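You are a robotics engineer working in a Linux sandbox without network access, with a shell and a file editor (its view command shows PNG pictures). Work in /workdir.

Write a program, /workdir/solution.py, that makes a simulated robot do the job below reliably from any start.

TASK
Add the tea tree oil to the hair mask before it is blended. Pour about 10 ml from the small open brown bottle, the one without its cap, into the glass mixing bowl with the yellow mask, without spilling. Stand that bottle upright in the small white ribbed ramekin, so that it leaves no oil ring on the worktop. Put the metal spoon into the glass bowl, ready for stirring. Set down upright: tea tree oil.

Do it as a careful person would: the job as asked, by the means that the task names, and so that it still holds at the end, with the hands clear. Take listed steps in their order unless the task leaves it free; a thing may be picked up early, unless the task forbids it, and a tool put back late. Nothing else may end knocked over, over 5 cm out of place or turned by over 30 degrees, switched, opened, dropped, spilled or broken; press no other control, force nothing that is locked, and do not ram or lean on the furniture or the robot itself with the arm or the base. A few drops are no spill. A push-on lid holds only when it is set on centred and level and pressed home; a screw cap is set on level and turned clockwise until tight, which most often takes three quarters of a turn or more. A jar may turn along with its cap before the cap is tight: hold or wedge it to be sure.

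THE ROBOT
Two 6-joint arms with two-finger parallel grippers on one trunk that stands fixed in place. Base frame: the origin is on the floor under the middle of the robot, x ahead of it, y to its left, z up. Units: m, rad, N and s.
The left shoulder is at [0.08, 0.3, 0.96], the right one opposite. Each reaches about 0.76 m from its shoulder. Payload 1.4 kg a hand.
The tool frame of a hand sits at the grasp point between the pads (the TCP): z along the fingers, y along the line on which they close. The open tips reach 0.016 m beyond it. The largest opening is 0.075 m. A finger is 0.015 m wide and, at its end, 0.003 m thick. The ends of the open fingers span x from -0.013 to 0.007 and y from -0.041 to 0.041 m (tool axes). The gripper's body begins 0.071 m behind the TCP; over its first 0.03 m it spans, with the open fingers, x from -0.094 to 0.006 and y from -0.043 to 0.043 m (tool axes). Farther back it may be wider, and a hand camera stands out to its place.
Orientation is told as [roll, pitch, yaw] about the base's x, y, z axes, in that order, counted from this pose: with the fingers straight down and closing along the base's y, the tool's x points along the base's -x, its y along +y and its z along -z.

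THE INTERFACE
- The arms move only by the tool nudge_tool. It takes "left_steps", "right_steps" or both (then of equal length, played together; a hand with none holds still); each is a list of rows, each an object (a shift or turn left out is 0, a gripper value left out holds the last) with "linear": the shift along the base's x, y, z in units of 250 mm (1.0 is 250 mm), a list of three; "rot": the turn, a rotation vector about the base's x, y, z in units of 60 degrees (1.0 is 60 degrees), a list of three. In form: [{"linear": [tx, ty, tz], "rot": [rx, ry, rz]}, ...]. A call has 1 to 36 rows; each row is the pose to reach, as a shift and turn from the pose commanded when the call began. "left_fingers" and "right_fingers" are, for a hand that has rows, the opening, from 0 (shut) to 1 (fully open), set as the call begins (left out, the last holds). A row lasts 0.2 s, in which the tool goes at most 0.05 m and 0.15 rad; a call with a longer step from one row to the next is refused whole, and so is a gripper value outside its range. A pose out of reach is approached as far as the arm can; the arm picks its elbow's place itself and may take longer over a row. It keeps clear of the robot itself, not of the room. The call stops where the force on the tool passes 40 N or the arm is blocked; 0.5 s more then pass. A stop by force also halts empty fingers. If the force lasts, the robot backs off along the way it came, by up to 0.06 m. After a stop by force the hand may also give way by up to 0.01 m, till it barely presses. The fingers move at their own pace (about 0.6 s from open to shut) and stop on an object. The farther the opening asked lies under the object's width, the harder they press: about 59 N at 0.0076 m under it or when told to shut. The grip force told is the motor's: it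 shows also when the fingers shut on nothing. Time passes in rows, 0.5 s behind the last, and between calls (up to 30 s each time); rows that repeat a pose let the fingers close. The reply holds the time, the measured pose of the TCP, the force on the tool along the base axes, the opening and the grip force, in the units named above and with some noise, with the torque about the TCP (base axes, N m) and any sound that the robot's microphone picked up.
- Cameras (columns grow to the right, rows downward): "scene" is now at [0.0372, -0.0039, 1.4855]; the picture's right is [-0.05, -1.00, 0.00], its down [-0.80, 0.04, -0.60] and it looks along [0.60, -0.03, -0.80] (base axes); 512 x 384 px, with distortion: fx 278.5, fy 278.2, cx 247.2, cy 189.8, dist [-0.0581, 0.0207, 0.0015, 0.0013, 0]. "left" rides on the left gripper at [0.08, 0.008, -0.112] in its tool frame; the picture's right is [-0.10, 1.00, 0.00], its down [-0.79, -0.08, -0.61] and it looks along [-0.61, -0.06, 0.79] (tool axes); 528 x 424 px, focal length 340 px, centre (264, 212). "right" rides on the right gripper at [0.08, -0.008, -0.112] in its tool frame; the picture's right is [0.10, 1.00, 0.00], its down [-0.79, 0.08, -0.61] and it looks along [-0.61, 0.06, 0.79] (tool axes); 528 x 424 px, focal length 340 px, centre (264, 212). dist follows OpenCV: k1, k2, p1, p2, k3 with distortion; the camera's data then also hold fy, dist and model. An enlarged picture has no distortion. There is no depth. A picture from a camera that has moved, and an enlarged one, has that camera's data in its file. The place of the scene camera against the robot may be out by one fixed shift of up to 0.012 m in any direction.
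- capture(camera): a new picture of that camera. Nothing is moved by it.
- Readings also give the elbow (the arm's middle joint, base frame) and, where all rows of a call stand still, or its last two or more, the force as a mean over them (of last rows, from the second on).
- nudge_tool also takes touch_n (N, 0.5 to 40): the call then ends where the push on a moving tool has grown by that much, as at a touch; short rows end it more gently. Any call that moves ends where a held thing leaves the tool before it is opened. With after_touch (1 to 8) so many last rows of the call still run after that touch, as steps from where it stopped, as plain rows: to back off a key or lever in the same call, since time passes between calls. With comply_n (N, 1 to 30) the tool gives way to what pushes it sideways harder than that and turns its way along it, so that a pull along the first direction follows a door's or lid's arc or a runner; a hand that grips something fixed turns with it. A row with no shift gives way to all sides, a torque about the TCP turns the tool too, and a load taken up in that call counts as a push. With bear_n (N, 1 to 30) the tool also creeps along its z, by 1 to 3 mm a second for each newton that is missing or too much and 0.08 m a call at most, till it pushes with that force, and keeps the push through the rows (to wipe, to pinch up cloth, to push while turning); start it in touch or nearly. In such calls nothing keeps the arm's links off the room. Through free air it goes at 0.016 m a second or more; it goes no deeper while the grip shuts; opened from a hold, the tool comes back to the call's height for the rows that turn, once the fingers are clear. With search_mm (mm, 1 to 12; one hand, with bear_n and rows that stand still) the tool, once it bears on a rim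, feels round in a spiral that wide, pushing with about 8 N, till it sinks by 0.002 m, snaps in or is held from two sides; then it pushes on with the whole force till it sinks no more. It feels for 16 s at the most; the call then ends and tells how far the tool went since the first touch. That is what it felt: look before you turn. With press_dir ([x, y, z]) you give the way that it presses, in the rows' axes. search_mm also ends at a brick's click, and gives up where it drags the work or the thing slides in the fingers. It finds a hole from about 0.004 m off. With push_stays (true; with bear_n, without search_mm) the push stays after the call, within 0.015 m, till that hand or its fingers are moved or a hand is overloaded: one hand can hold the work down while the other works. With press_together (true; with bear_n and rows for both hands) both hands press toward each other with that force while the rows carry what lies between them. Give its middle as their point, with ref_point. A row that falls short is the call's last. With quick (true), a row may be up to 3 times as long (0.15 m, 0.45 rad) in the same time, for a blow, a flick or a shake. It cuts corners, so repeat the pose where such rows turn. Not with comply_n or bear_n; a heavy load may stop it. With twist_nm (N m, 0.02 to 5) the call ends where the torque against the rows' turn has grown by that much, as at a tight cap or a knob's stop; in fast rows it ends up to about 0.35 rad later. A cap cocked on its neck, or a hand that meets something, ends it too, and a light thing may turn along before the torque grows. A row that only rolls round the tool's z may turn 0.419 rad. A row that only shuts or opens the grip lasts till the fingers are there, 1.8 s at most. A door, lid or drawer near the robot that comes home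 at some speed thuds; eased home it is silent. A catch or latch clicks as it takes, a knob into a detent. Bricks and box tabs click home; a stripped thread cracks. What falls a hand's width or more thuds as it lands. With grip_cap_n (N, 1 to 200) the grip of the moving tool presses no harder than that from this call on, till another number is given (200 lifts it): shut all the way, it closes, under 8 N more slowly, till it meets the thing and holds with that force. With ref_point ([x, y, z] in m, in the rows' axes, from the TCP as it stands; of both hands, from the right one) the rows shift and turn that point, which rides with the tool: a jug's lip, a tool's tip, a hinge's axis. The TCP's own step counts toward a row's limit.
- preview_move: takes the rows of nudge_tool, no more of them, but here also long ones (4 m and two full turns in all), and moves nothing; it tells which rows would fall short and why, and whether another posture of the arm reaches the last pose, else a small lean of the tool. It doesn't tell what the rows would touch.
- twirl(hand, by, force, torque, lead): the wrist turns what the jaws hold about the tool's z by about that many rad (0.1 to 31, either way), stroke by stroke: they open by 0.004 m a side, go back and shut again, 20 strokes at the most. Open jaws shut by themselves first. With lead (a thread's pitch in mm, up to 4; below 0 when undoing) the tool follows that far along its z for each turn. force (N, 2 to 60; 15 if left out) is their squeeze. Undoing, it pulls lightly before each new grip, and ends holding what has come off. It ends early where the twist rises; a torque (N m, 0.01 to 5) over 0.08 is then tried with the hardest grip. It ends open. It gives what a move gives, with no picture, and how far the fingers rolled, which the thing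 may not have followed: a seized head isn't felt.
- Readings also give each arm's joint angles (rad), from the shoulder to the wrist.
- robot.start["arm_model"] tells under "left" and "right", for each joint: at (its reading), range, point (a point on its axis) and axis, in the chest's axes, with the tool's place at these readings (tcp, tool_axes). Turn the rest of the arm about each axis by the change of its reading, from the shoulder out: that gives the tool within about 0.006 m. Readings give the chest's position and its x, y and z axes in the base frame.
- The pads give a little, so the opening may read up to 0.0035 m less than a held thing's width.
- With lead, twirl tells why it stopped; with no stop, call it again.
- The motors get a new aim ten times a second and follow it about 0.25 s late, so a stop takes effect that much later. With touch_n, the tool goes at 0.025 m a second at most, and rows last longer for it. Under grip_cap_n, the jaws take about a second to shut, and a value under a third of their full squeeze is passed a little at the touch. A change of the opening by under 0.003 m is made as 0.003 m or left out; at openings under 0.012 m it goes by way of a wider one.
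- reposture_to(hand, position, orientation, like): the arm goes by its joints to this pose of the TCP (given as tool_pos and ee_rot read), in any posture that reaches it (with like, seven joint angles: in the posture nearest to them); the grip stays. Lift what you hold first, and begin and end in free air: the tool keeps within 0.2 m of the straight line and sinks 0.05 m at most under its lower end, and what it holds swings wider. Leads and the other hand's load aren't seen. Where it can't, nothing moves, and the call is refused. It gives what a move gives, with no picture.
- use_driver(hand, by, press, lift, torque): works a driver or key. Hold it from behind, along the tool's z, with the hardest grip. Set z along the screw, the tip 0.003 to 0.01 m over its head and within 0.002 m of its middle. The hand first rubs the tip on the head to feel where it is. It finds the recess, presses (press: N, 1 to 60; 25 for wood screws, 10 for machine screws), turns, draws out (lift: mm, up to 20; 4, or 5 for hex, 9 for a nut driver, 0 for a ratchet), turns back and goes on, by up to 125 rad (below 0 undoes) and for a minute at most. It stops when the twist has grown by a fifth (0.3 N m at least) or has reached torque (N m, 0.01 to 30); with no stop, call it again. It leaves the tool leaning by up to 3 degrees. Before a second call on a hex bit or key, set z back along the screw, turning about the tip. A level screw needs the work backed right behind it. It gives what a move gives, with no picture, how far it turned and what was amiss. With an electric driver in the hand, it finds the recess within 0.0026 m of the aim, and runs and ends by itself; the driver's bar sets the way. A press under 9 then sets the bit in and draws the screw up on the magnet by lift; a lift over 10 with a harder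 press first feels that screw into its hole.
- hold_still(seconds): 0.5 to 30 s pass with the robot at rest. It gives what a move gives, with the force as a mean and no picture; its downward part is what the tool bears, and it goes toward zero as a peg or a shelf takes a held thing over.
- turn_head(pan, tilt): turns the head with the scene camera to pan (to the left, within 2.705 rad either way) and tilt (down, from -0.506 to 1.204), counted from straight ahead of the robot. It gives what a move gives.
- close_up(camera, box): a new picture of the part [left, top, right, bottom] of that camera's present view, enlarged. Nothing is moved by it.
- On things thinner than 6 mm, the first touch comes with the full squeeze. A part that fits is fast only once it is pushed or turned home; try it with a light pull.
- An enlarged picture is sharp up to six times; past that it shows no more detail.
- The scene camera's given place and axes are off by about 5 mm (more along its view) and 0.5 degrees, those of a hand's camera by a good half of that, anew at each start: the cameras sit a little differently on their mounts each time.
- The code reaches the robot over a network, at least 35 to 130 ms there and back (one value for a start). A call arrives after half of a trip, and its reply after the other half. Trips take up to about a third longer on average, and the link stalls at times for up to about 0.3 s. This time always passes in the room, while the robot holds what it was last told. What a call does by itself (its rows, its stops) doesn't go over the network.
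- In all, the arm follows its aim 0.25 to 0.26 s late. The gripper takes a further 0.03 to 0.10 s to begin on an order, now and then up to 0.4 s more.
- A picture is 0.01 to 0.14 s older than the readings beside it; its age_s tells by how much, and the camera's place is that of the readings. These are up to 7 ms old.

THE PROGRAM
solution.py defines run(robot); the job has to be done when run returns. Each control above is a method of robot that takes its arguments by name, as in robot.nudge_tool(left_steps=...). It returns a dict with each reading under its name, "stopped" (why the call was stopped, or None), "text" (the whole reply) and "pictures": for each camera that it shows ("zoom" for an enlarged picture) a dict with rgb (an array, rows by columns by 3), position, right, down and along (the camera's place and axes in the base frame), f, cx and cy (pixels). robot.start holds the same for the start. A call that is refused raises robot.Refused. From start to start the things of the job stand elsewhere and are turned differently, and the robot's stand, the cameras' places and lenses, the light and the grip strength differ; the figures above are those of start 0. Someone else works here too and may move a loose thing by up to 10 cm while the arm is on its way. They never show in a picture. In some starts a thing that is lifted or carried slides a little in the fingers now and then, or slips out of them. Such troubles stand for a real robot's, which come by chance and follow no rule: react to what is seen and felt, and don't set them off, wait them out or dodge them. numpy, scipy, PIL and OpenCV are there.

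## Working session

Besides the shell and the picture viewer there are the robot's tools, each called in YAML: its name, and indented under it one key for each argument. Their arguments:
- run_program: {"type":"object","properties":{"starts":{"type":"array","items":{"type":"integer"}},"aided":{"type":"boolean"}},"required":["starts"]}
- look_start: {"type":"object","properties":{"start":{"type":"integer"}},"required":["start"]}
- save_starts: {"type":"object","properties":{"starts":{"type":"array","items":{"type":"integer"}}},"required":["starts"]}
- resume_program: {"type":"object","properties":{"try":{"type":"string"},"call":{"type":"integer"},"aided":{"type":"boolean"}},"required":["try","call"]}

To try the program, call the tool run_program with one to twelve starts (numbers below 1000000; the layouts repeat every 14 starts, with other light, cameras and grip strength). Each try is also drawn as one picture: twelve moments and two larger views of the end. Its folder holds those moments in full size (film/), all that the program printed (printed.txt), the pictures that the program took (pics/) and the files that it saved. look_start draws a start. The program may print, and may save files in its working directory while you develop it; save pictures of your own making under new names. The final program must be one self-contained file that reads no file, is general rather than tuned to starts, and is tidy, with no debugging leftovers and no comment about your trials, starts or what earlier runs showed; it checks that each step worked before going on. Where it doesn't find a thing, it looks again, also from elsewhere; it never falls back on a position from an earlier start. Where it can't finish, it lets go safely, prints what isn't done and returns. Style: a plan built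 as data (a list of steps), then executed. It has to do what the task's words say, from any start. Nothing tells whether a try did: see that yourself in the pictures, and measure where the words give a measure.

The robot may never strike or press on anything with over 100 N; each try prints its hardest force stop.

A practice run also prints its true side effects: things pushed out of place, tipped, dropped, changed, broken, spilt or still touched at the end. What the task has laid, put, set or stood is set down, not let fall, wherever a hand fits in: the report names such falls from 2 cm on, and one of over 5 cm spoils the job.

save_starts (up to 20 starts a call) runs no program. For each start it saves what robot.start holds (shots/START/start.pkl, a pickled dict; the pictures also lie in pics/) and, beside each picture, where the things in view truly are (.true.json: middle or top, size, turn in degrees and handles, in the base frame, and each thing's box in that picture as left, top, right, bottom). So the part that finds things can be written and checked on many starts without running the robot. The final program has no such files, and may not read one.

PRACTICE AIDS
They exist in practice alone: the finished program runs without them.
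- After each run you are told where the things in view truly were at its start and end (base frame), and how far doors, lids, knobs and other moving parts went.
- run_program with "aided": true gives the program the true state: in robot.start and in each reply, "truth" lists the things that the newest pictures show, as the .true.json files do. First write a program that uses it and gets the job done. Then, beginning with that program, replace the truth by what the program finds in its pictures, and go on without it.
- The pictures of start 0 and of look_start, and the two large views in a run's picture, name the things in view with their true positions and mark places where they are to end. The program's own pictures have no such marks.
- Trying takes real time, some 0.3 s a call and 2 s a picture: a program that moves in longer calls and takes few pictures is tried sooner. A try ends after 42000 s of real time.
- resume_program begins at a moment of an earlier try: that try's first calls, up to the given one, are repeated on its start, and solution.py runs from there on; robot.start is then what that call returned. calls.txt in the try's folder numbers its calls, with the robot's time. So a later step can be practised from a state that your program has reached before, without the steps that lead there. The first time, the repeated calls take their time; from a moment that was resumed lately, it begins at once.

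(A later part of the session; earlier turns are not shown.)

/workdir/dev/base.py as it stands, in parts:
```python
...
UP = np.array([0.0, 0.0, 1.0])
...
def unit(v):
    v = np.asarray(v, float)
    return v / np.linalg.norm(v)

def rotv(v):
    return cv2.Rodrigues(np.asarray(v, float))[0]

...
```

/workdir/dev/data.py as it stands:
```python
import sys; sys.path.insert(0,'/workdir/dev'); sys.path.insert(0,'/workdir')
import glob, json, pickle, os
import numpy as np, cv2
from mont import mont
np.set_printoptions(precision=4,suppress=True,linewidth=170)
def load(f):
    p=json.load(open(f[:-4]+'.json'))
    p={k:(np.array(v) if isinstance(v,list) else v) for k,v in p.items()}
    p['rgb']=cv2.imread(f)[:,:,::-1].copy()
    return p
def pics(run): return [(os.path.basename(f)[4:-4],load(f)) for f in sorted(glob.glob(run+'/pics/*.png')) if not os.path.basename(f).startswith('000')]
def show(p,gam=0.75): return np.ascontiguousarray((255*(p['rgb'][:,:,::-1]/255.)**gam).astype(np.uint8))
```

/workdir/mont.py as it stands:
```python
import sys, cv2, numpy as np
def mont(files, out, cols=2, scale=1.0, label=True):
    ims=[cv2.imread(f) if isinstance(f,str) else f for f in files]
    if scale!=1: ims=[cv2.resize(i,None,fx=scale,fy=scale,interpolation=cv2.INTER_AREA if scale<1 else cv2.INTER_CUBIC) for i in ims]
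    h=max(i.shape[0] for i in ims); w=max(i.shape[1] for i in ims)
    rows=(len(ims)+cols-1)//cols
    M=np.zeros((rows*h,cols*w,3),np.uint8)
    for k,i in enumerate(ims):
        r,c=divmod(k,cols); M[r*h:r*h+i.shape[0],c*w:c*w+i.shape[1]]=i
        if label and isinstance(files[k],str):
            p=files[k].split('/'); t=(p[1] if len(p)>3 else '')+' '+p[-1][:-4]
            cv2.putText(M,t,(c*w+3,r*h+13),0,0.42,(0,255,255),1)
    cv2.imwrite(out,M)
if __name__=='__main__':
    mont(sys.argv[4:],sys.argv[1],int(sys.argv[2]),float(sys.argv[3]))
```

View /workdir/tmp/a.png

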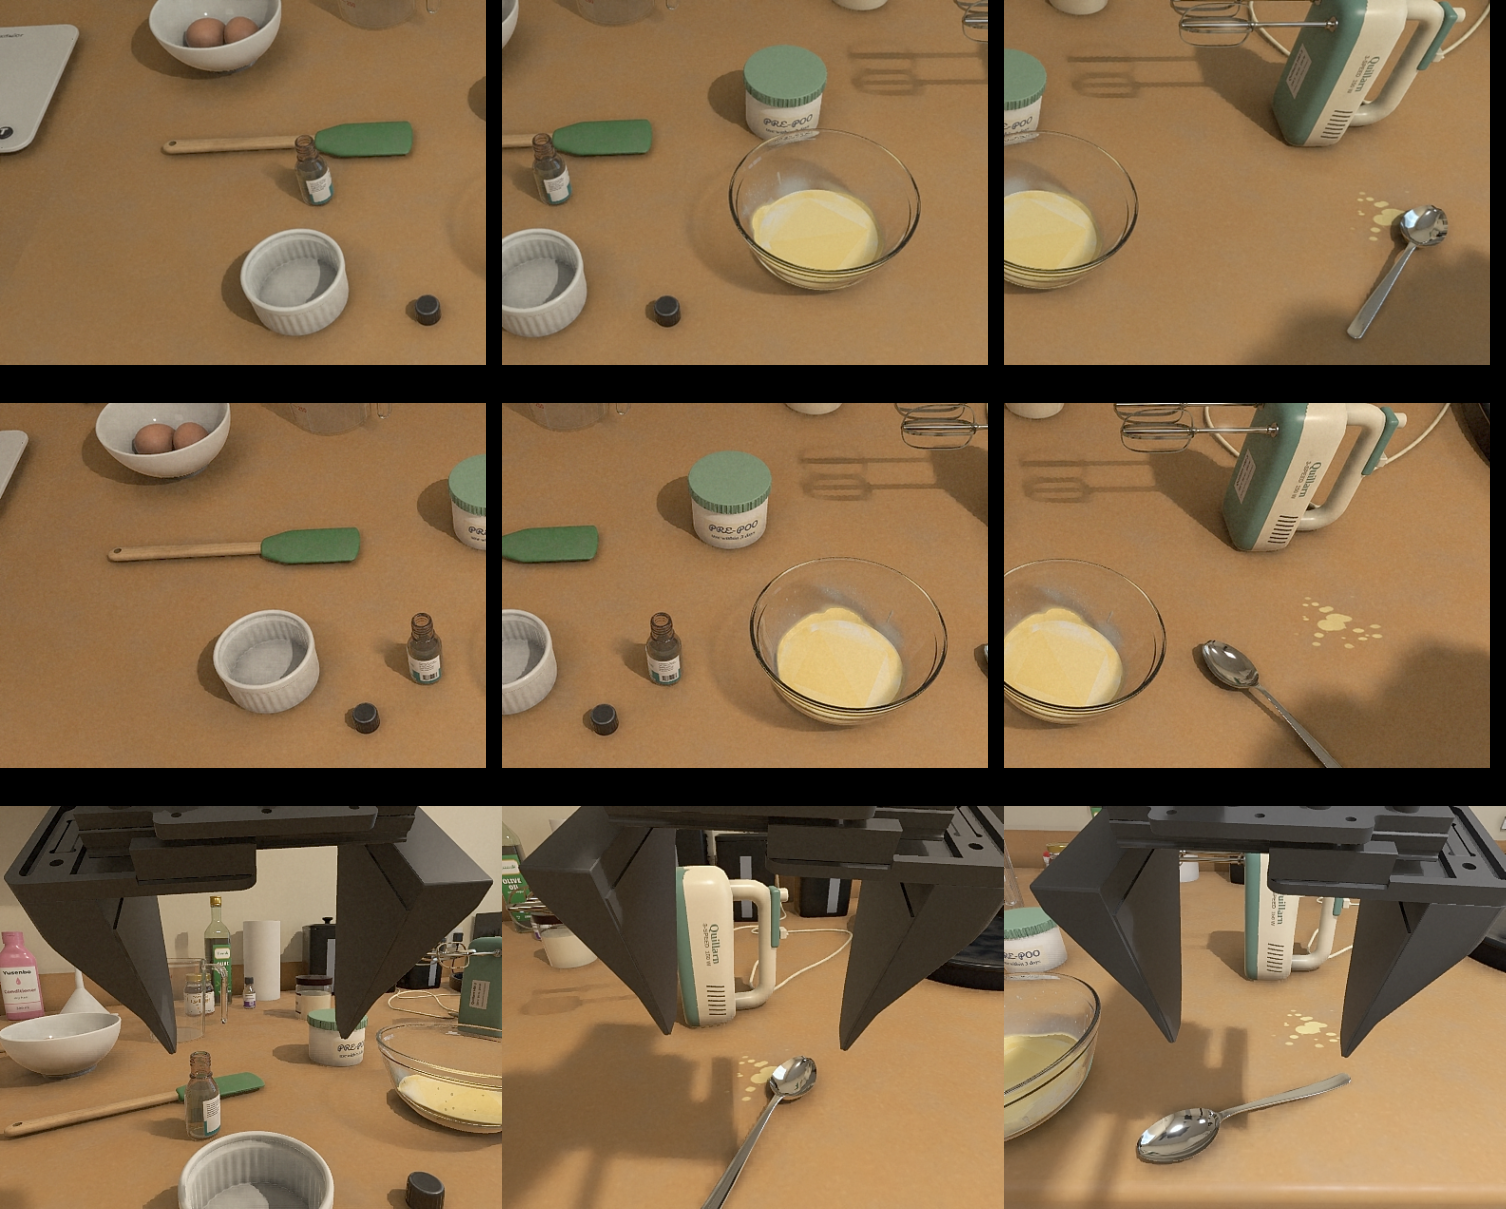

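```bash
cd /workdir; cat > dev/vision.py <<'EOF'
from base import *

WORKTOP = 0.90

class Picture:
    """An undistorted picture with its camera, and edge fields for fitting outlines."""

    def __init__(self, data):
        self.rgb = np.asarray(data['rgb'])
        self.pos = np.array(data['position'], float)
        self.axes = Rot.from_matrix(np.array([data['right'], data['down'], data['along']]).T).as_matrix()
        self.f, self.centre = float(data['f']), np.array([data['cx'], data['cy']], float) - 0.5
        self.size = np.array(self.rgb.shape[1::-1])
        self.hidden = None
        self._fields = {}

    def project(self, X):
        d = (np.asarray(X, float) - self.pos) @ self.axes
        return self.centre + self.f * d[..., :2] / np.maximum(d[..., 2:], 1e-3)

    def depth(self, X):
        return (np.asarray(X, float) - self.pos) @ self.axes[:, 2]

    def ray(self, uv):
        xy = (np.asarray(uv, float) - self.centre) / self.f
        return np.concatenate([xy, np.ones_like(xy[..., :1])], -1) @ self.axes.T

    def on_level(self, uv, z):
        d = self.ray(uv)
        return self.pos + d * (z - self.pos[2]) / d[..., 2:]

    def field(self, sigma):
        """Edge direction as a doubled-angle vector whose length saturates at 1."""
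        if sigma not in self._fields:
            im = np.log(self.rgb.astype(np.float32) + 20)
            im = cv2.GaussianBlur(im, (0, 0), min(sigma, 1.0))
            gx, gy = cv2.Sobel(im, -1, 1, 0) / 8, cv2.Sobel(im, -1, 0, 1) / 8
            xx, yy, xy = (gx * gx).sum(2), (gy * gy).sum(2), (gx * gy).sum(2)
            floor = max(6 * np.median(xx + yy), 0.02 ** 2)
            f = np.dstack([xx - yy, 2 * xy]) / (xx + yy + floor)[..., None]
            f *= np.minimum((xx + yy) / floor / 30, 1)[..., None] ** 0.12
            if self.hidden is not None:
                f[self.hidden] = 0
            self._fields[sigma] = cv2.GaussianBlur(f, (0, 0), sigma) if sigma > 1 else f
        return self._fields[sigma]

    def marks(self, outline):
        """Pixels of an outline and their normals as doubled-angle vectors."""
        pts, tan, w = outline
        uv = self.project(pts)
        t = self.project(pts + 1e-4 * tan) - uv
        t /= np.linalg.norm(t, axis=1, keepdims=True) + 1e-12
        return uv, np.stack([t[:, 1] ** 2 - t[:, 0] ** 2, -2 * t[:, 0] * t[:, 1]], 1) * (w / w.sum())[:, None]

    def score(self, outline, sigma=1.0):
        uv, n = self.marks(outline)
        f = self.field(sigma)
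        return sum(ndimage.map_coordinates(f[..., k], uv.T[::-1], order=1) @ n[:, k] for k in (0, 1))

    def slide(self, outline, reach, sigma=1.5):
        """Best score of the outline over pixel shifts within reach, and that shift."""
        uv, n = self.marks(outline)
        f = self.field(sigma)
        r = int(reach)
        total = np.zeros((2 * r + 1, 2 * r + 1), np.float32)
        for (u, v), nk in zip(np.round(uv).astype(int), n.astype(np.float32)):
            u0, u1, v0, v1 = max(u - r, 0), min(u + r + 1, self.size[0]), max(v - r, 0), min(v + r + 1, self.size[1])
            if u0 < u1 and v0 < v1:
                total[v0 - v + r:v1 - v + r, u0 - u + r:u1 - u + r] += f[v0:v1, u0:u1] @ nk
        j, i = np.unravel_index(total.argmax(), total.shape)
        return float(total[j, i]), np.array([i - r, j - r], float)

    def polish(self, shape, x0, steps, sigmas=(2.0, 1.0)):
        """Parameters near x0 for which shape(x) lies best on the edges, and the score."""
        x, steps = np.array(x0, float), np.array(steps, float)
        for sigma in sigmas:
            simplex = np.vstack([np.zeros(len(x)), np.eye(len(x)) * sigma])
            res = optimize.minimize(lambda d: -self.score(shape(x + d * steps), sigma), np.zeros(len(x)),
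                                    method='Nelder-Mead', options=dict(initial_simplex=simplex, xatol=0.05, fatol=1e-3))
            x = x + res.x * steps
        return x, -res.fun


def join(*parts):
    return tuple(np.concatenate(p) for p in zip(*parts))


class Lathe:
    """Outline of a round thing: its side profile, and rings as (z, radius, from, to, weight), 0 rad facing the eye."""

    def __init__(self, profile, rings, spacing):
        z, r = np.array(profile).T
        s = np.r_[0, np.cumsum(np.hypot(np.diff(z), np.diff(r)))]
        at = np.arange(spacing / 2, s[-1], spacing)
        self.z, self.r = np.interp(at, s, z), np.interp(at, s, r)
        self.slope = (np.interp(at + 5e-4, s, r) - np.interp(at - 5e-4, s, r)) / np.maximum(np.interp(at + 5e-4, s, z) - np.interp(at - 5e-4, s, z), 1e-5)
        self.rings = np.array([(zz, rr, a, w) for zz, rr, a0, a1, w in rings
                               for a in np.linspace(a0, a1, max(3, int(rr * (a1 - a0) / spacing)))])

    def outline(self, foot, axis, eye):
        to_eye = eye - foot
        high = to_eye @ axis
        e1 = to_eye - high * axis
        far = np.linalg.norm(e1)
        e1 = e1 / far
        e2 = np.cross(axis, e1)
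        c = (self.r + self.slope * (high - self.z)) / far
        seen = (np.abs(c) < 1).astype(float)
        c = np.clip(c, -1, 1)
        parts = []
        for side in (-1, 1):
            out = np.outer(c, e1) + np.outer(side * np.sqrt(1 - c * c), e2)
            parts.append((foot + np.outer(self.z, axis) + out * self.r[:, None], axis + out * self.slope[:, None], seen))
        z, r, a, w = self.rings.T
        out = np.outer(np.cos(a), e1) + np.outer(np.sin(a), e2)
        parts.append((foot + np.outer(z, axis) + out * r[:, None], np.cross(axis, out), w))
        return join(*parts)


PI = np.pi
BOTTLE = Lathe([(0.002, 0.0154), (0.004, 0.0159), (0.0425, 0.0159), (0.047, 0.0149), (0.051, 0.0127), (0.0575, 0.009),
                (0.0595, 0.0104), (0.0615, 0.0086), (0.067, 0.0086), (0.069, 0.009), (0.079, 0.009)],
               [(0.0795, 0.0084, -PI, PI, 0.7), (0.001, 0.0146, -1.3, 1.3, 1.0), (0.0595, 0.0104, -1.4, 1.4, 0.5),
                (0.040, 0.016, -1.3, 1.3, 0.6), (0.0045, 0.016, -1.3, 1.3, 0.4)], 0.002)
BOWL = Lathe([(0.03, 0.063), (0.05, 0.074), (0.068, 0.080)], [(0.074, 0.0835, -PI, PI, 1.0), (0.074, 0.080, -PI, PI, 1.0)], 0.006)
RAMEKIN = Lathe([(0.003, 0.041), (0.038, 0.043)], [(0.044, 0.0445, 1.2, 2 * PI - 1.2, 1.0), (0.045, 0.040, -PI, PI, 0.6), (0.001, 0.040, -1.3, 1.3, 1.0)], 0.004)
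EOF
cat >> dev/data.py <<'EOF'
def draw(pic,outline,im=None,s=1,col=(255,255,0)):
    if im is None:
        im=np.ascontiguousarray((255*(pic.rgb[:,:,::-1]/255.)**0.75).astype(np.uint8))
        im=cv2.resize(im,None,fx=s,fy=s,interpolation=cv2.INTER_CUBIC)
    for (u,v),w in zip(pic.project(outline[0]),outline[2]):
        if w>0 and abs(u)<1e4 and abs(v)<1e4: cv2.circle(im,(int(((u+.5)*s-.5)*16),int(((v+.5)*s-.5)*16)),16,col,-1,cv2.LINE_AA,4)
    return im
EOF
cat > dev/t10.py <<'EOF'
from data import *
from vision import *
ims=[]
import time
for i in range(12):
    P=pics(f'runs/006_start{i}'); T=pickle.load(open(f'runs/006_start{i}/truth.pkl','rb'))
    out=[]
    for k,n,M in ((4,'tea tree oil bottle',BOTTLE),(5,'glass mixing bowl',BOWL),(6,'ramekin',RAMEKIN)):
        p=Picture(P[k][1]); c=np.array(T[n]['centre']); c[2]=.9
        s,d=p.slide(M.outline(c,UP,p.pos),0.025*p.f/p.depth(c),2.0)
        c1=p.on_level(p.project(c)+d,.9)
        sh=lambda x:M.outline(np.r_[x,.9],UP,p.pos)
        x,s2=p.polish(sh,c1[:2],[p.depth(c)/p.f]*2)
        out.append((np.round((x-c[:2])*1000,1).tolist(),round(s,2),round(float(s2),2)))
        if i in (0,9): ims.append(draw(p,sh(x),s=1.4)[:,80:640])
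    print(i,out)
mont(ims,'tmp/a.png',3)
EOF
python3 dev/t10.py
```

```text
0 [([19.8, -2.1], 0.58, 0.68), ([17.2, -2.2], 0.72, 0.62), ([16.1, -1.2], 0.66, 0.66)]
1 [([16.7, 3.5], 0.57, 0.65), ([13.1, 0.7], 0.71, 0.71), ([15.7, 3.5], 0.63, 0.68)]
2 [([7.2, 19.8], 0.46, 0.61), ([1.9, 15.5], 0.48, 0.48), ([0.7, 22.8], 0.43, 0.48)]
3 [([-3.5, 9.0], 0.54, 0.63), ([-3.2, 10.2], 0.64, 0.73), ([-5.8, 5.9], 0.55, 0.63)]
4 [([-2.0, -8.7], 0.54, 0.66), ([-1.5, -7.4], 0.65, 0.73), ([-2.7, -11.3], 0.56, 0.64)]
5 [([10.0, -7.5], 0.55, 0.6), ([3.5, -11.3], 0.61, 0.55), ([9.5, -4.8], 0.59, 0.59)]
6 [([2.0, 11.8], 0.57, 0.65), ([0.3, 8.3], 0.57, 0.59), ([-1.3, 11.0], 0.58, 0.65)]
7 [([8.5, 4.2], 0.48, 0.57), ([10.3, 5.5], 0.67, 0.65), ([5.3, 3.4], 0.58, 0.57)]
8 [([4.9, -4.3], 0.6, 0.75), ([5.7, -2.6], 0.76, 0.77), ([4.4, -6.6], 0.69, 0.7)]
9 [([6.9, 12.0], 0.5, 0.6), ([7.5, 12.7], 0.64, 0.66), ([1.0, 12.8], 0.62, 0.66)]
10 [([12.2, 17.1], 0.53, 0.65), ([9.5, 15.4], 0.69, 0.69), ([8.8, 14.6], 0.62, 0.7)]
11 [([5.4, 10.0], 0.47, 0.57), ([5.8, 10.0], 0.64, 0.61), ([0.9, 7.2], 0.49, 0.54)]
```

View /workdir/tmp/a.png

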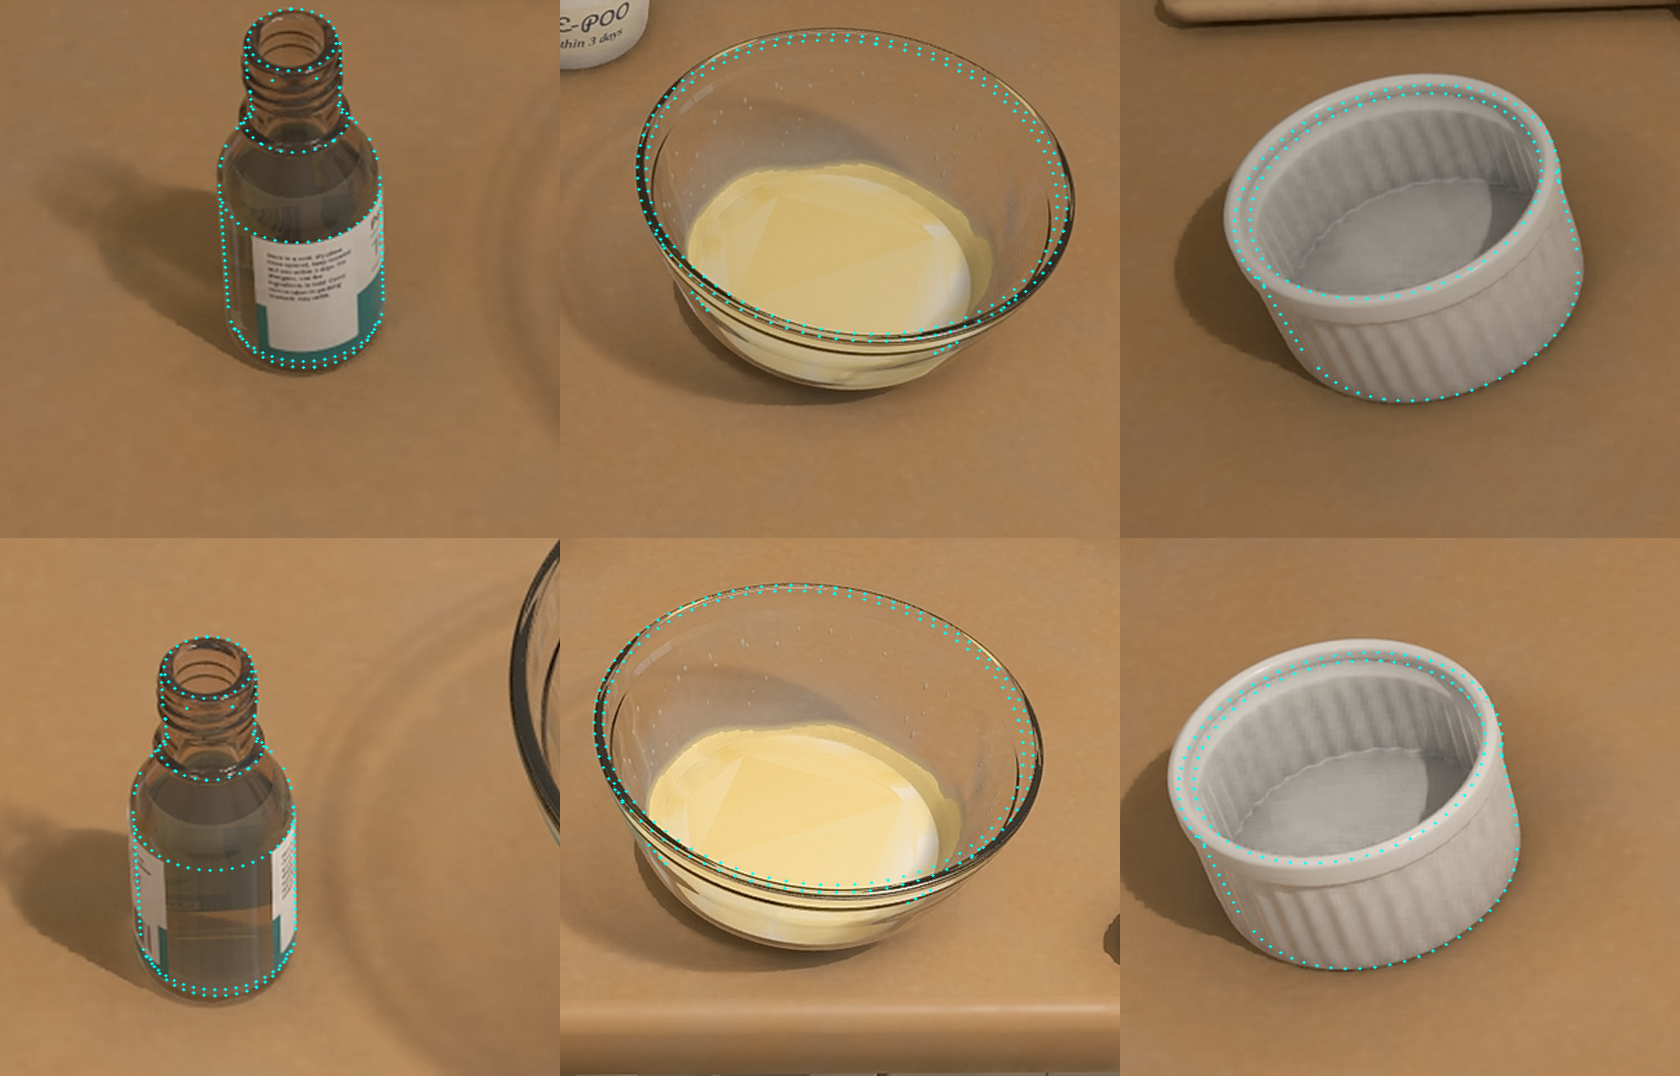

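```bash
cd /workdir; cat > dev/t11.py <<'EOF'
from data import *
from vision import *
D=[]
for i in range(12):
    P=pics(f'runs/006_start{i}'); T=pickle.load(open(f'runs/006_start{i}/truth.pkl','rb'))
    out=[]
    for k,n,M in ((4,'tea tree oil bottle',BOTTLE),(5,'glass mixing bowl',BOWL),(6,'ramekin',RAMEKIN)):
        p=Picture(P[k][1]); c=np.array(T[n]['centre']); c[2]=.9
        best=None
        for sc in np.arange(0.92,1.03,0.015):
            c0=p.pos+(c-p.pos)*sc
            s,d=p.slide(M.outline(c0,UP,p.pos),0.025*p.f/p.depth(c),2.0)
            if best is None or s>best[0]: best=(s,p.pos+p.ray(p.project(c0)+d)*p.depth(c0))
        c1=best[1]; px=p.depth(c)/p.f
        ray=unit(c1-p.pos); e1=unit(np.cross(ray,UP)); e2=np.cross(ray,e1)
        f=lambda x:c1+e1*x[0]+e2*x[1]+ray*x[2]
        x,s2=p.polish(lambda x:M.outline(f(x),UP,p.pos),[0,0,0],[px,px,0.005])
        out.append((round(float(np.linalg.norm(c-p.pos)/np.linalg.norm(f(x)-p.pos)),3),round(float(s2),2)))
        D.append((n,p,f(x),M))
    print(i,out)
mont([draw(p,M.outline(c,UP,p.pos),s=1.4)[:,80:640] for n,p,c,M in D[6:12]],'tmp/a.png',3)
EOF
python3 dev/t11.py
```

```text
0 [(1.002, 0.69), (1.012, 0.83), (1.024, 0.93)]
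1 [(0.986, 0.66), (1.014, 0.86), (1.022, 0.92)]
2 [(1.016, 0.65), (1.036, 0.79), (1.039, 0.78)]
3 [(1.013, 0.7), (1.023, 0.86), (1.025, 0.87)]
4 [(1.005, 0.67), (1.016, 0.83), (1.029, 0.87)]
5 [(1.03, 0.7), (1.032, 0.87), (1.045, 0.9)]
6 [(1.026, 0.75), (1.034, 0.9), (1.036, 0.93)]
7 [(1.003, 0.62), (1.013, 0.78), (1.022, 0.86)]
8 [(1.001, 0.76), (1.008, 0.87), (1.02, 0.9)]
9 [(1.024, 0.7), (1.026, 0.86), (1.028, 0.89)]
10 [(0.979, 0.66), (1.011, 0.81), (1.017, 0.92)]
11 [(1.013, 0.59), (1.012, 0.79), (1.02, 0.82)]
```

View /workdir/tmp/a.png

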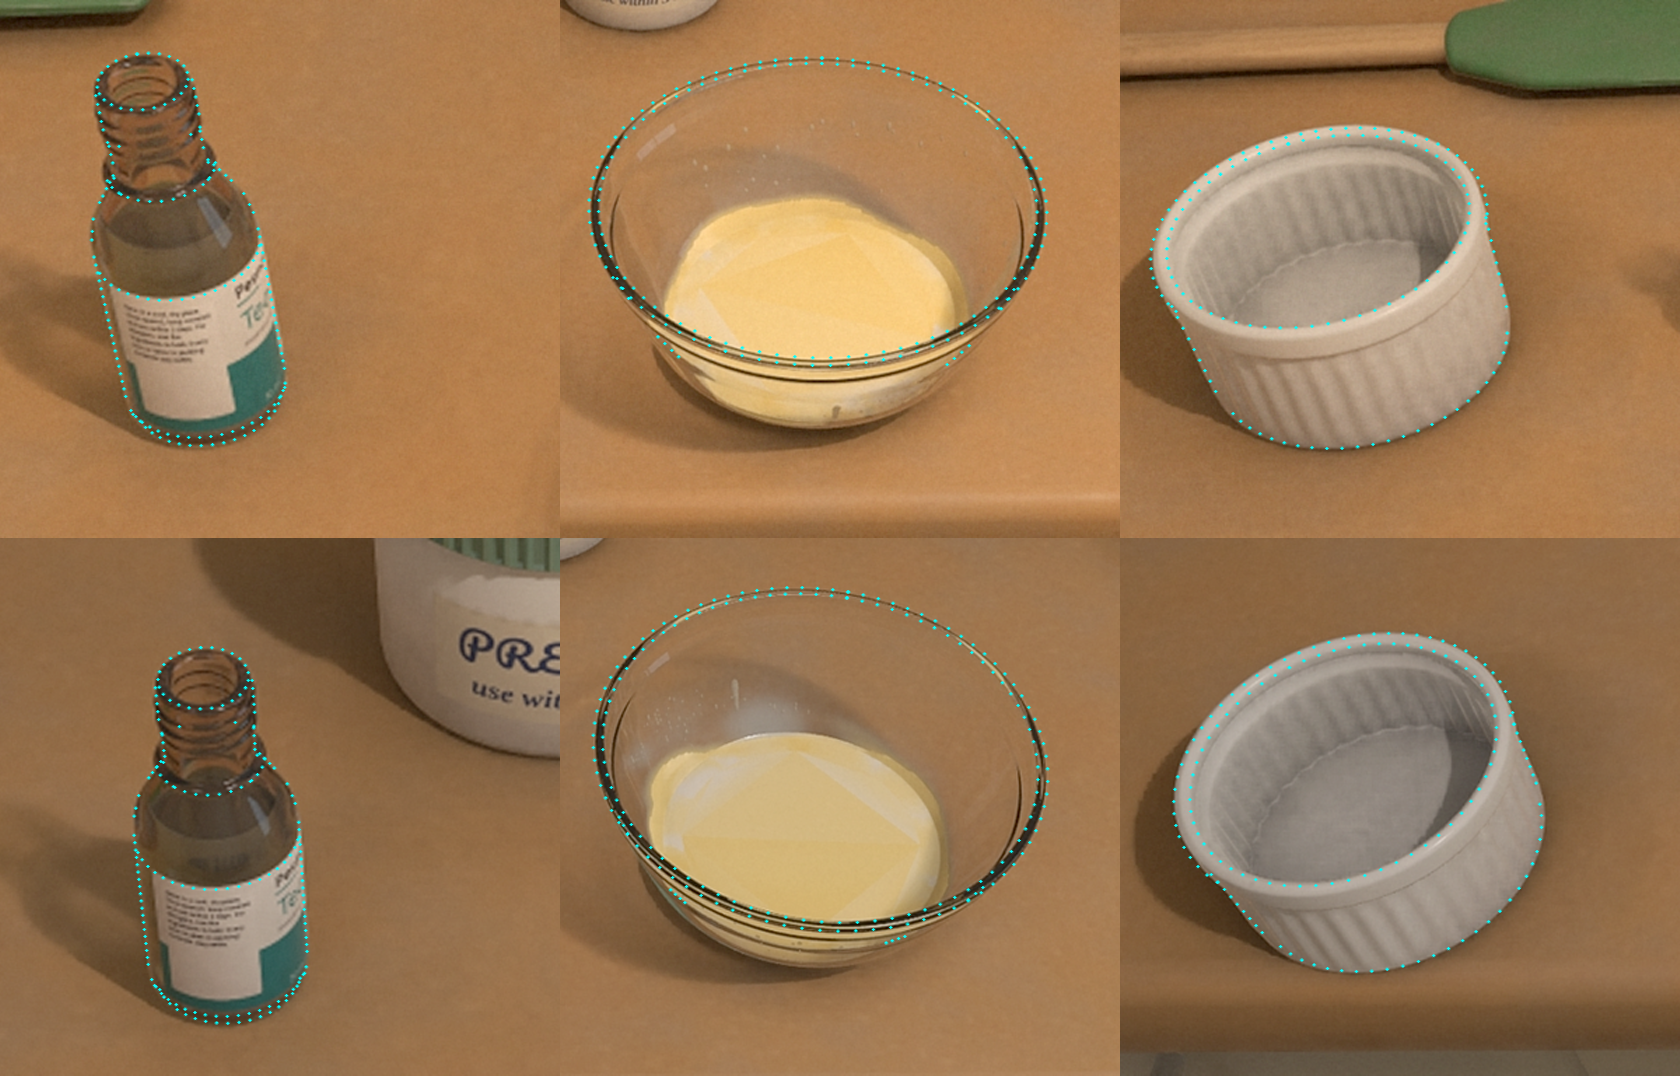

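```bash
cd /workdir; python3 - <<'EOF'
s=open('dev/vision.py').read()
i=s.index('BOWL = ')
s=s[:i]+'''BOWL = Lathe([(0.03, 0.063), (0.05, 0.0745), (0.068, 0.0805)], [(0.074, 0.0842, -PI, PI, 1.0), (0.074, 0.0807, -PI, PI, 1.0)], 0.006)
RAMEKIN = Lathe([(0.003, 0.0416), (0.038, 0.0436)], [(0.0445, 0.045, 1.2, 2 * PI - 1.2, 1.0), (0.0455, 0.0405, -PI, PI, 0.6), (0.001, 0.0406, -1.3, 1.3, 1.0)], 0.004)


def fit_lathe(pic, model, foot, axis, reach, scales, rolls=(0.0,), tilts=(0.0,), free_axis=False):
    """Foot and axis of a round thing that lies within `reach` of the guess, and the score of the fit."""
    mid = model.z.mean()
    centre = foot + axis * mid
    view = unit(centre - pic.pos)
    side = unit(np.cross(view, axis))
    best = None
    for scale in scales:
        c = pic.pos + (centre - pic.pos) * scale
        for roll in rolls:
            for tilt in tilts:
                a = rotv(view * roll + side * tilt) @ axis
                s, shift = pic.slide(model.outline(c - a * mid, a, pic.pos), reach * pic.f / pic.depth(centre), 2.0)
                if best is None or s > best[0]:
                    best = s, pic.pos + pic.ray(pic.project(c) + shift) * pic.depth(c), a
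    _, centre, axis = best
    view = unit(centre - pic.pos)
    side = unit(np.cross(view, axis))
    frame = np.array([side, np.cross(view, side), view])
    pixel = pic.depth(centre) / pic.f
    extent = max(model.r.max(), mid)

    def place(x):
        a = rotv(view * x[3] + side * x[4]) @ axis if free_axis else axis
        return centre + x[:3] @ frame - a * mid, a

    steps = [pixel, pixel, pixel * pic.depth(centre) / extent] + [pixel / extent, 2 * pixel / extent] * free_axis
    x, score = pic.polish(lambda x: model.outline(*place(x), pic.pos), np.zeros(len(steps)), steps)
    return (*place(x), score)
'''
open('dev/vision.py','w').write(s)
EOF
cat > dev/t12.py <<'EOF'
from data import *
from vision import *
import time
ims=[]
for i in (0,1,5,6,7,8,9,11):
    L=pickle.load(open(f'runs/006_start{i}/log.pkl','rb')); T=pickle.load(open(f'runs/006_start{i}/truth.pkl','rb'))
    c=np.array(T['tea tree oil bottle']['centre']); c[2]=.9
    for k in (8,9,10):
        cam,d,r=L[k]; p=Picture(d); t=time.time()
        foot,a,s=fit_lathe(p,BOTTLE,c+UP*0.02,UP,0.035,np.arange(0.85,1.16,0.05),(-.06,0,.06),(0.06,),True)
        P=np.array(r['left_tool_pos']); h=unit((c-p.pos)*[1,1,0]); l=np.cross(UP,h)
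        # rotation taking seen axis to true up
        w=np.cross(a,UP); Rw=rotv(w)
        tcp=c+Rw@(P-foot)
        e=tcp-P
        print(i,k,'score %.2f'%s,'pitch-down %.1f roll %.1f'%(np.degrees(w@l),np.degrees(w@h)),'tcp err fwd,left,up',np.round([e@h*1e3,e@l*1e3,e[2]*1e3],1),'seen dz %.1f'%((foot-c)[2]*1e3),'%.1fs'%(time.time()-t))
        if k==10: ims.append(draw(p,BOTTLE.outline(foot,a,p.pos),s=1.3)[::-1,::-1][:,150:540])
mont(ims,'tmp/a.png',4)
EOF
python3 dev/t12.py
```

```text
0 8 score 0.65 pitch-down 6.2 roll 0.3 tcp err fwd,left,up [ -8.   13.9 -14.4] seen dz 23.2 0.2s
0 9 score 0.59 pitch-down 7.0 roll -0.2 tcp err fwd,left,up [ -6.6  15.1 -21.3] seen dz 28.1 0.2s
0 10 score 0.63 pitch-down 3.7 roll -0.9 tcp err fwd,left,up [ -4.2  15.  -24.5] seen dz 27.7 0.3s
1 8 score 0.60 pitch-down 2.6 roll -1.2 tcp err fwd,left,up [-3.4  5.1 -6.2] seen dz 9.4 0.2s
1 9 score 0.61 pitch-down -0.6 roll -1.8 tcp err fwd,left,up [ -6.6   4.2 -10.5] seen dz 10.0 0.2s
1 10 score 0.64 pitch-down -0.1 roll -1.7 tcp err fwd,left,up [ -2.2   5.2 -11.2] seen dz 11.1 0.2s
5 8 score 0.70 pitch-down 4.0 roll 3.6 tcp err fwd,left,up [ 3.7  1.  -1.7] seen dz 6.4 0.2s
5 9 score 0.65 pitch-down -1.7 roll 3.5 tcp err fwd,left,up [-2.5  1.4 -5.1] seen dz 3.8 0.2s
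5 10 score 0.56 pitch-down -1.8 roll 3.2 tcp err fwd,left,up [-1.5  1.6 -5.7] seen dz 4.3 0.3s
6 8 score 0.58 pitch-down 2.6 roll 2.4 tcp err fwd,left,up [  7.4   4.4 -16.4] seen dz 19.4 0.2s
6 9 score 0.64 pitch-down 1.3 roll 1.6 tcp err fwd,left,up [  9.7   6.3 -17.6] seen dz 18.6 0.2s
6 10 score 0.57 pitch-down 0.9 roll 1.5 tcp err fwd,left,up [ 10.5   6.3 -17.8] seen dz 18.5 0.3s
7 8 score 0.57 pitch-down 1.1 roll -2.2 tcp err fwd,left,up [2.  5.6 0.6] seen dz 0.6 0.2s
7 9 score 0.51 pitch-down -3.2 roll -3.3 tcp err fwd,left,up [-4.8  3.6 -0.4] seen dz -2.2 0.1s
7 10 score 0.49 pitch-down -2.3 roll -3.1 tcp err fwd,left,up [-3.6  2.6 -0.5] seen dz -1.3 0.2s
8 8 score 0.65 pitch-down 1.2 roll 4.7 tcp err fwd,left,up [ 3.2 -1.4 -7.9] seen dz 9.2 0.1s
8 9 score 0.62 pitch-down 0.6 roll 4.3 tcp err fwd,left,up [ 5.3  2.1 -9.4] seen dz 10.0 0.2s
8 10 score 0.62 pitch-down -0.2 roll 4.3 tcp err fwd,left,up [  5.1   2.  -10.2] seen dz 10.3 0.3s
9 8 score 0.54 pitch-down -2.3 roll 0.1 tcp err fwd,left,up [-3.8 -2.5 -3.5] seen dz 0.7 0.2s
9 9 score 0.56 pitch-down -3.4 roll 0.8 tcp err fwd,left,up [-4.3 -2.7 -3.4] seen dz 0.6 0.2s
9 10 score 0.55 pitch-down -3.3 roll 0.7 tcp err fwd,left,up [-3.6 -2.6 -3.7] seen dz 1.1 0.3s
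11 8 score 0.62 pitch-down 0.8 roll 2.8 tcp err fwd,left,up [-2.   2.  -2.9] seen dz 4.0 0.2s
11 9 score 0.54 pitch-down -0.3 roll 2.5 tcp err fwd,left,up [-2.1  0.8 -4.7] seen dz 4.5 0.2s
11 10 score 0.49 pitch-down -0.7 roll 2.4 tcp err fwd,left,up [-1.5  0.9 -5.3] seen dz 4.8 0.3s
```

View /workdir/tmp/a.png

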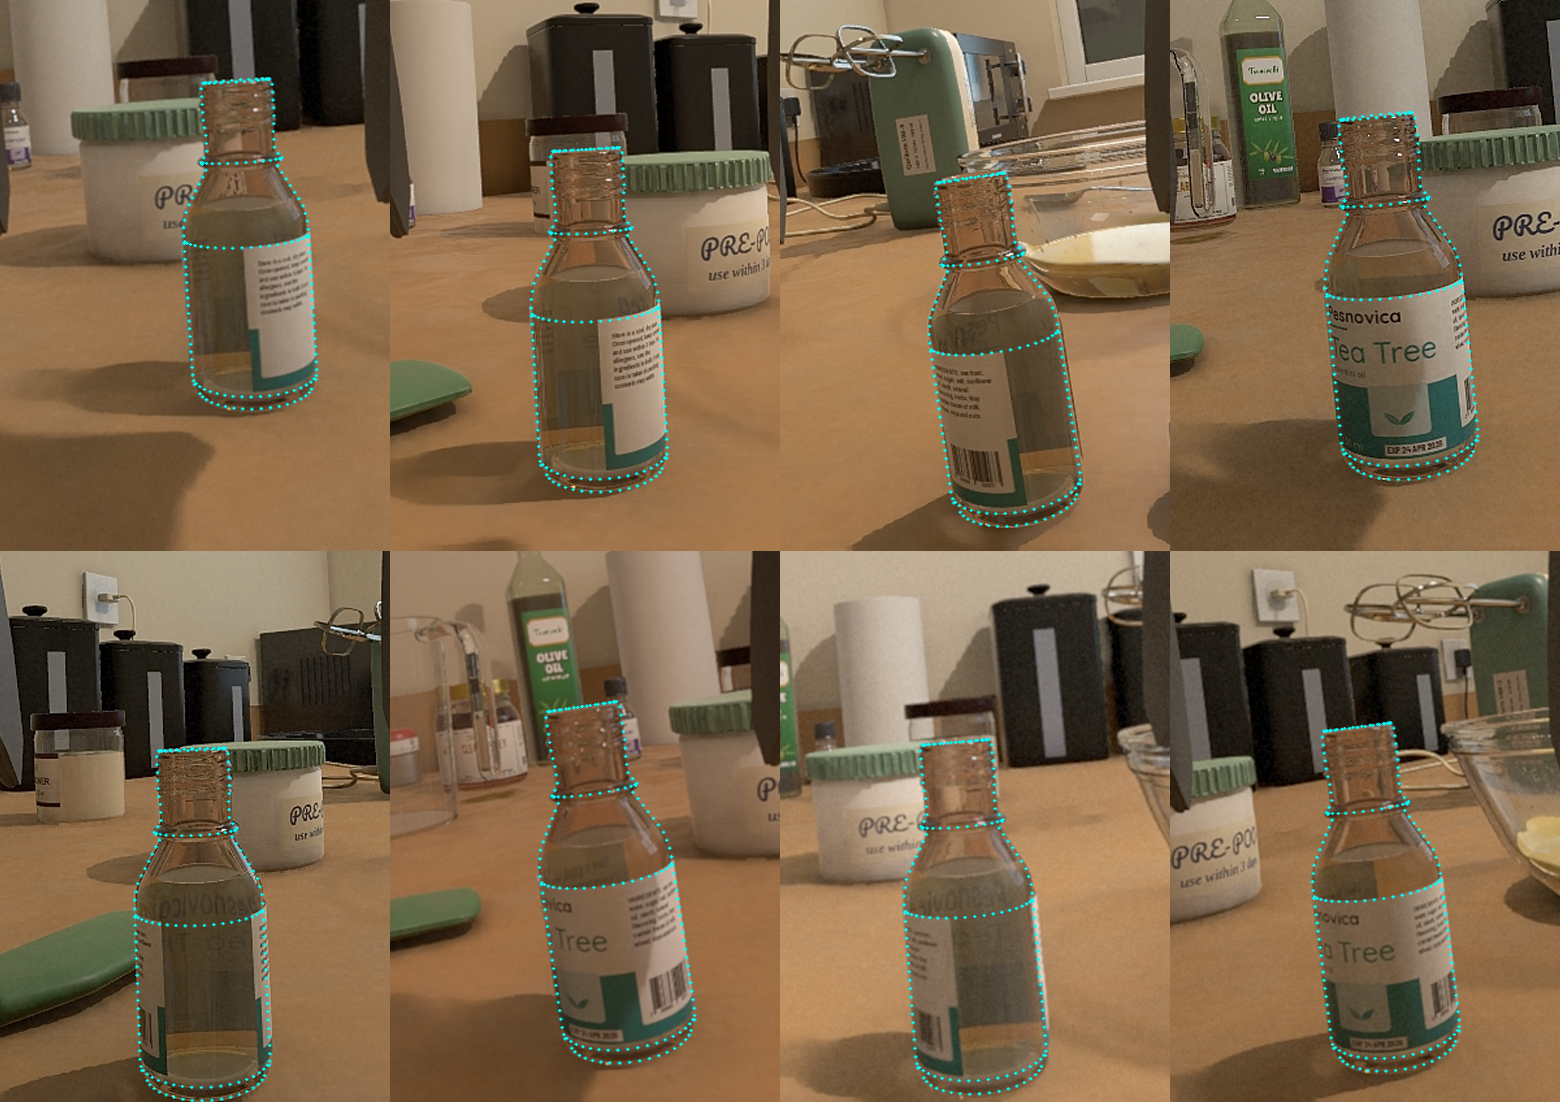

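```bash
cd /workdir; cat > dev/t13.py <<'EOF'
from data import *
from vision import *
rows=[]
for i in (1,5,9,10,2):
    P=pics(f'runs/006_start{i}'); T=pickle.load(open(f'runs/006_start{i}/truth.pkl','rb'))
    p=Picture(P[5][1]); c=np.array(T['glass mixing bowl']['centre']); c[2]=.9
    foot,a,s=fit_lathe(p,BOWL,c,UP,0.03,np.arange(.96,1.03,.015))
    off=foot-c
    p=Picture(P[7][1]); c=np.array(T['spoon']['centre']); c[2]=.91; y=np.radians(T['spoon']['yaw'])
    d=np.array([np.cos(y),np.sin(y),0]); n=np.cross(UP,d)
    S,W=np.meshgrid(np.arange(-.11,.11,.0002),np.arange(.03,-.03,-.0002))
    uv=p.project(c+off+S[...,None]*d+W[...,None]*n).astype(np.float32)
    im=cv2.remap(show(P[7][1]),uv[...,0],uv[...,1],cv2.INTER_CUBIC)
    for s_ in range(-100,101,10): cv2.line(im,(550+s_*5,0),(550+s_*5,14 if s_%50 else 30),(0,255,255))
    for w in range(-20,21,10): cv2.line(im,(0,150+w*5),(14,150+w*5),(0,255,255))
    print(i,off,T['spoon']['yaw'])
    rows.append(im[30:270] if rows else im[:270])
cv2.imwrite('tmp/a.png',np.vstack(rows))
EOF
python3 dev/t13.py
```

```text
1 [0.0084 0.003  0.0059] 175.0
5 [-0.0053 -0.0085  0.0188] 5.0
9 [-0.0036  0.0133  0.0108] 116.0
10 [0.0049 0.0156 0.0058] 34.0
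2 [-0.0131  0.0158  0.0185] 138.0
```

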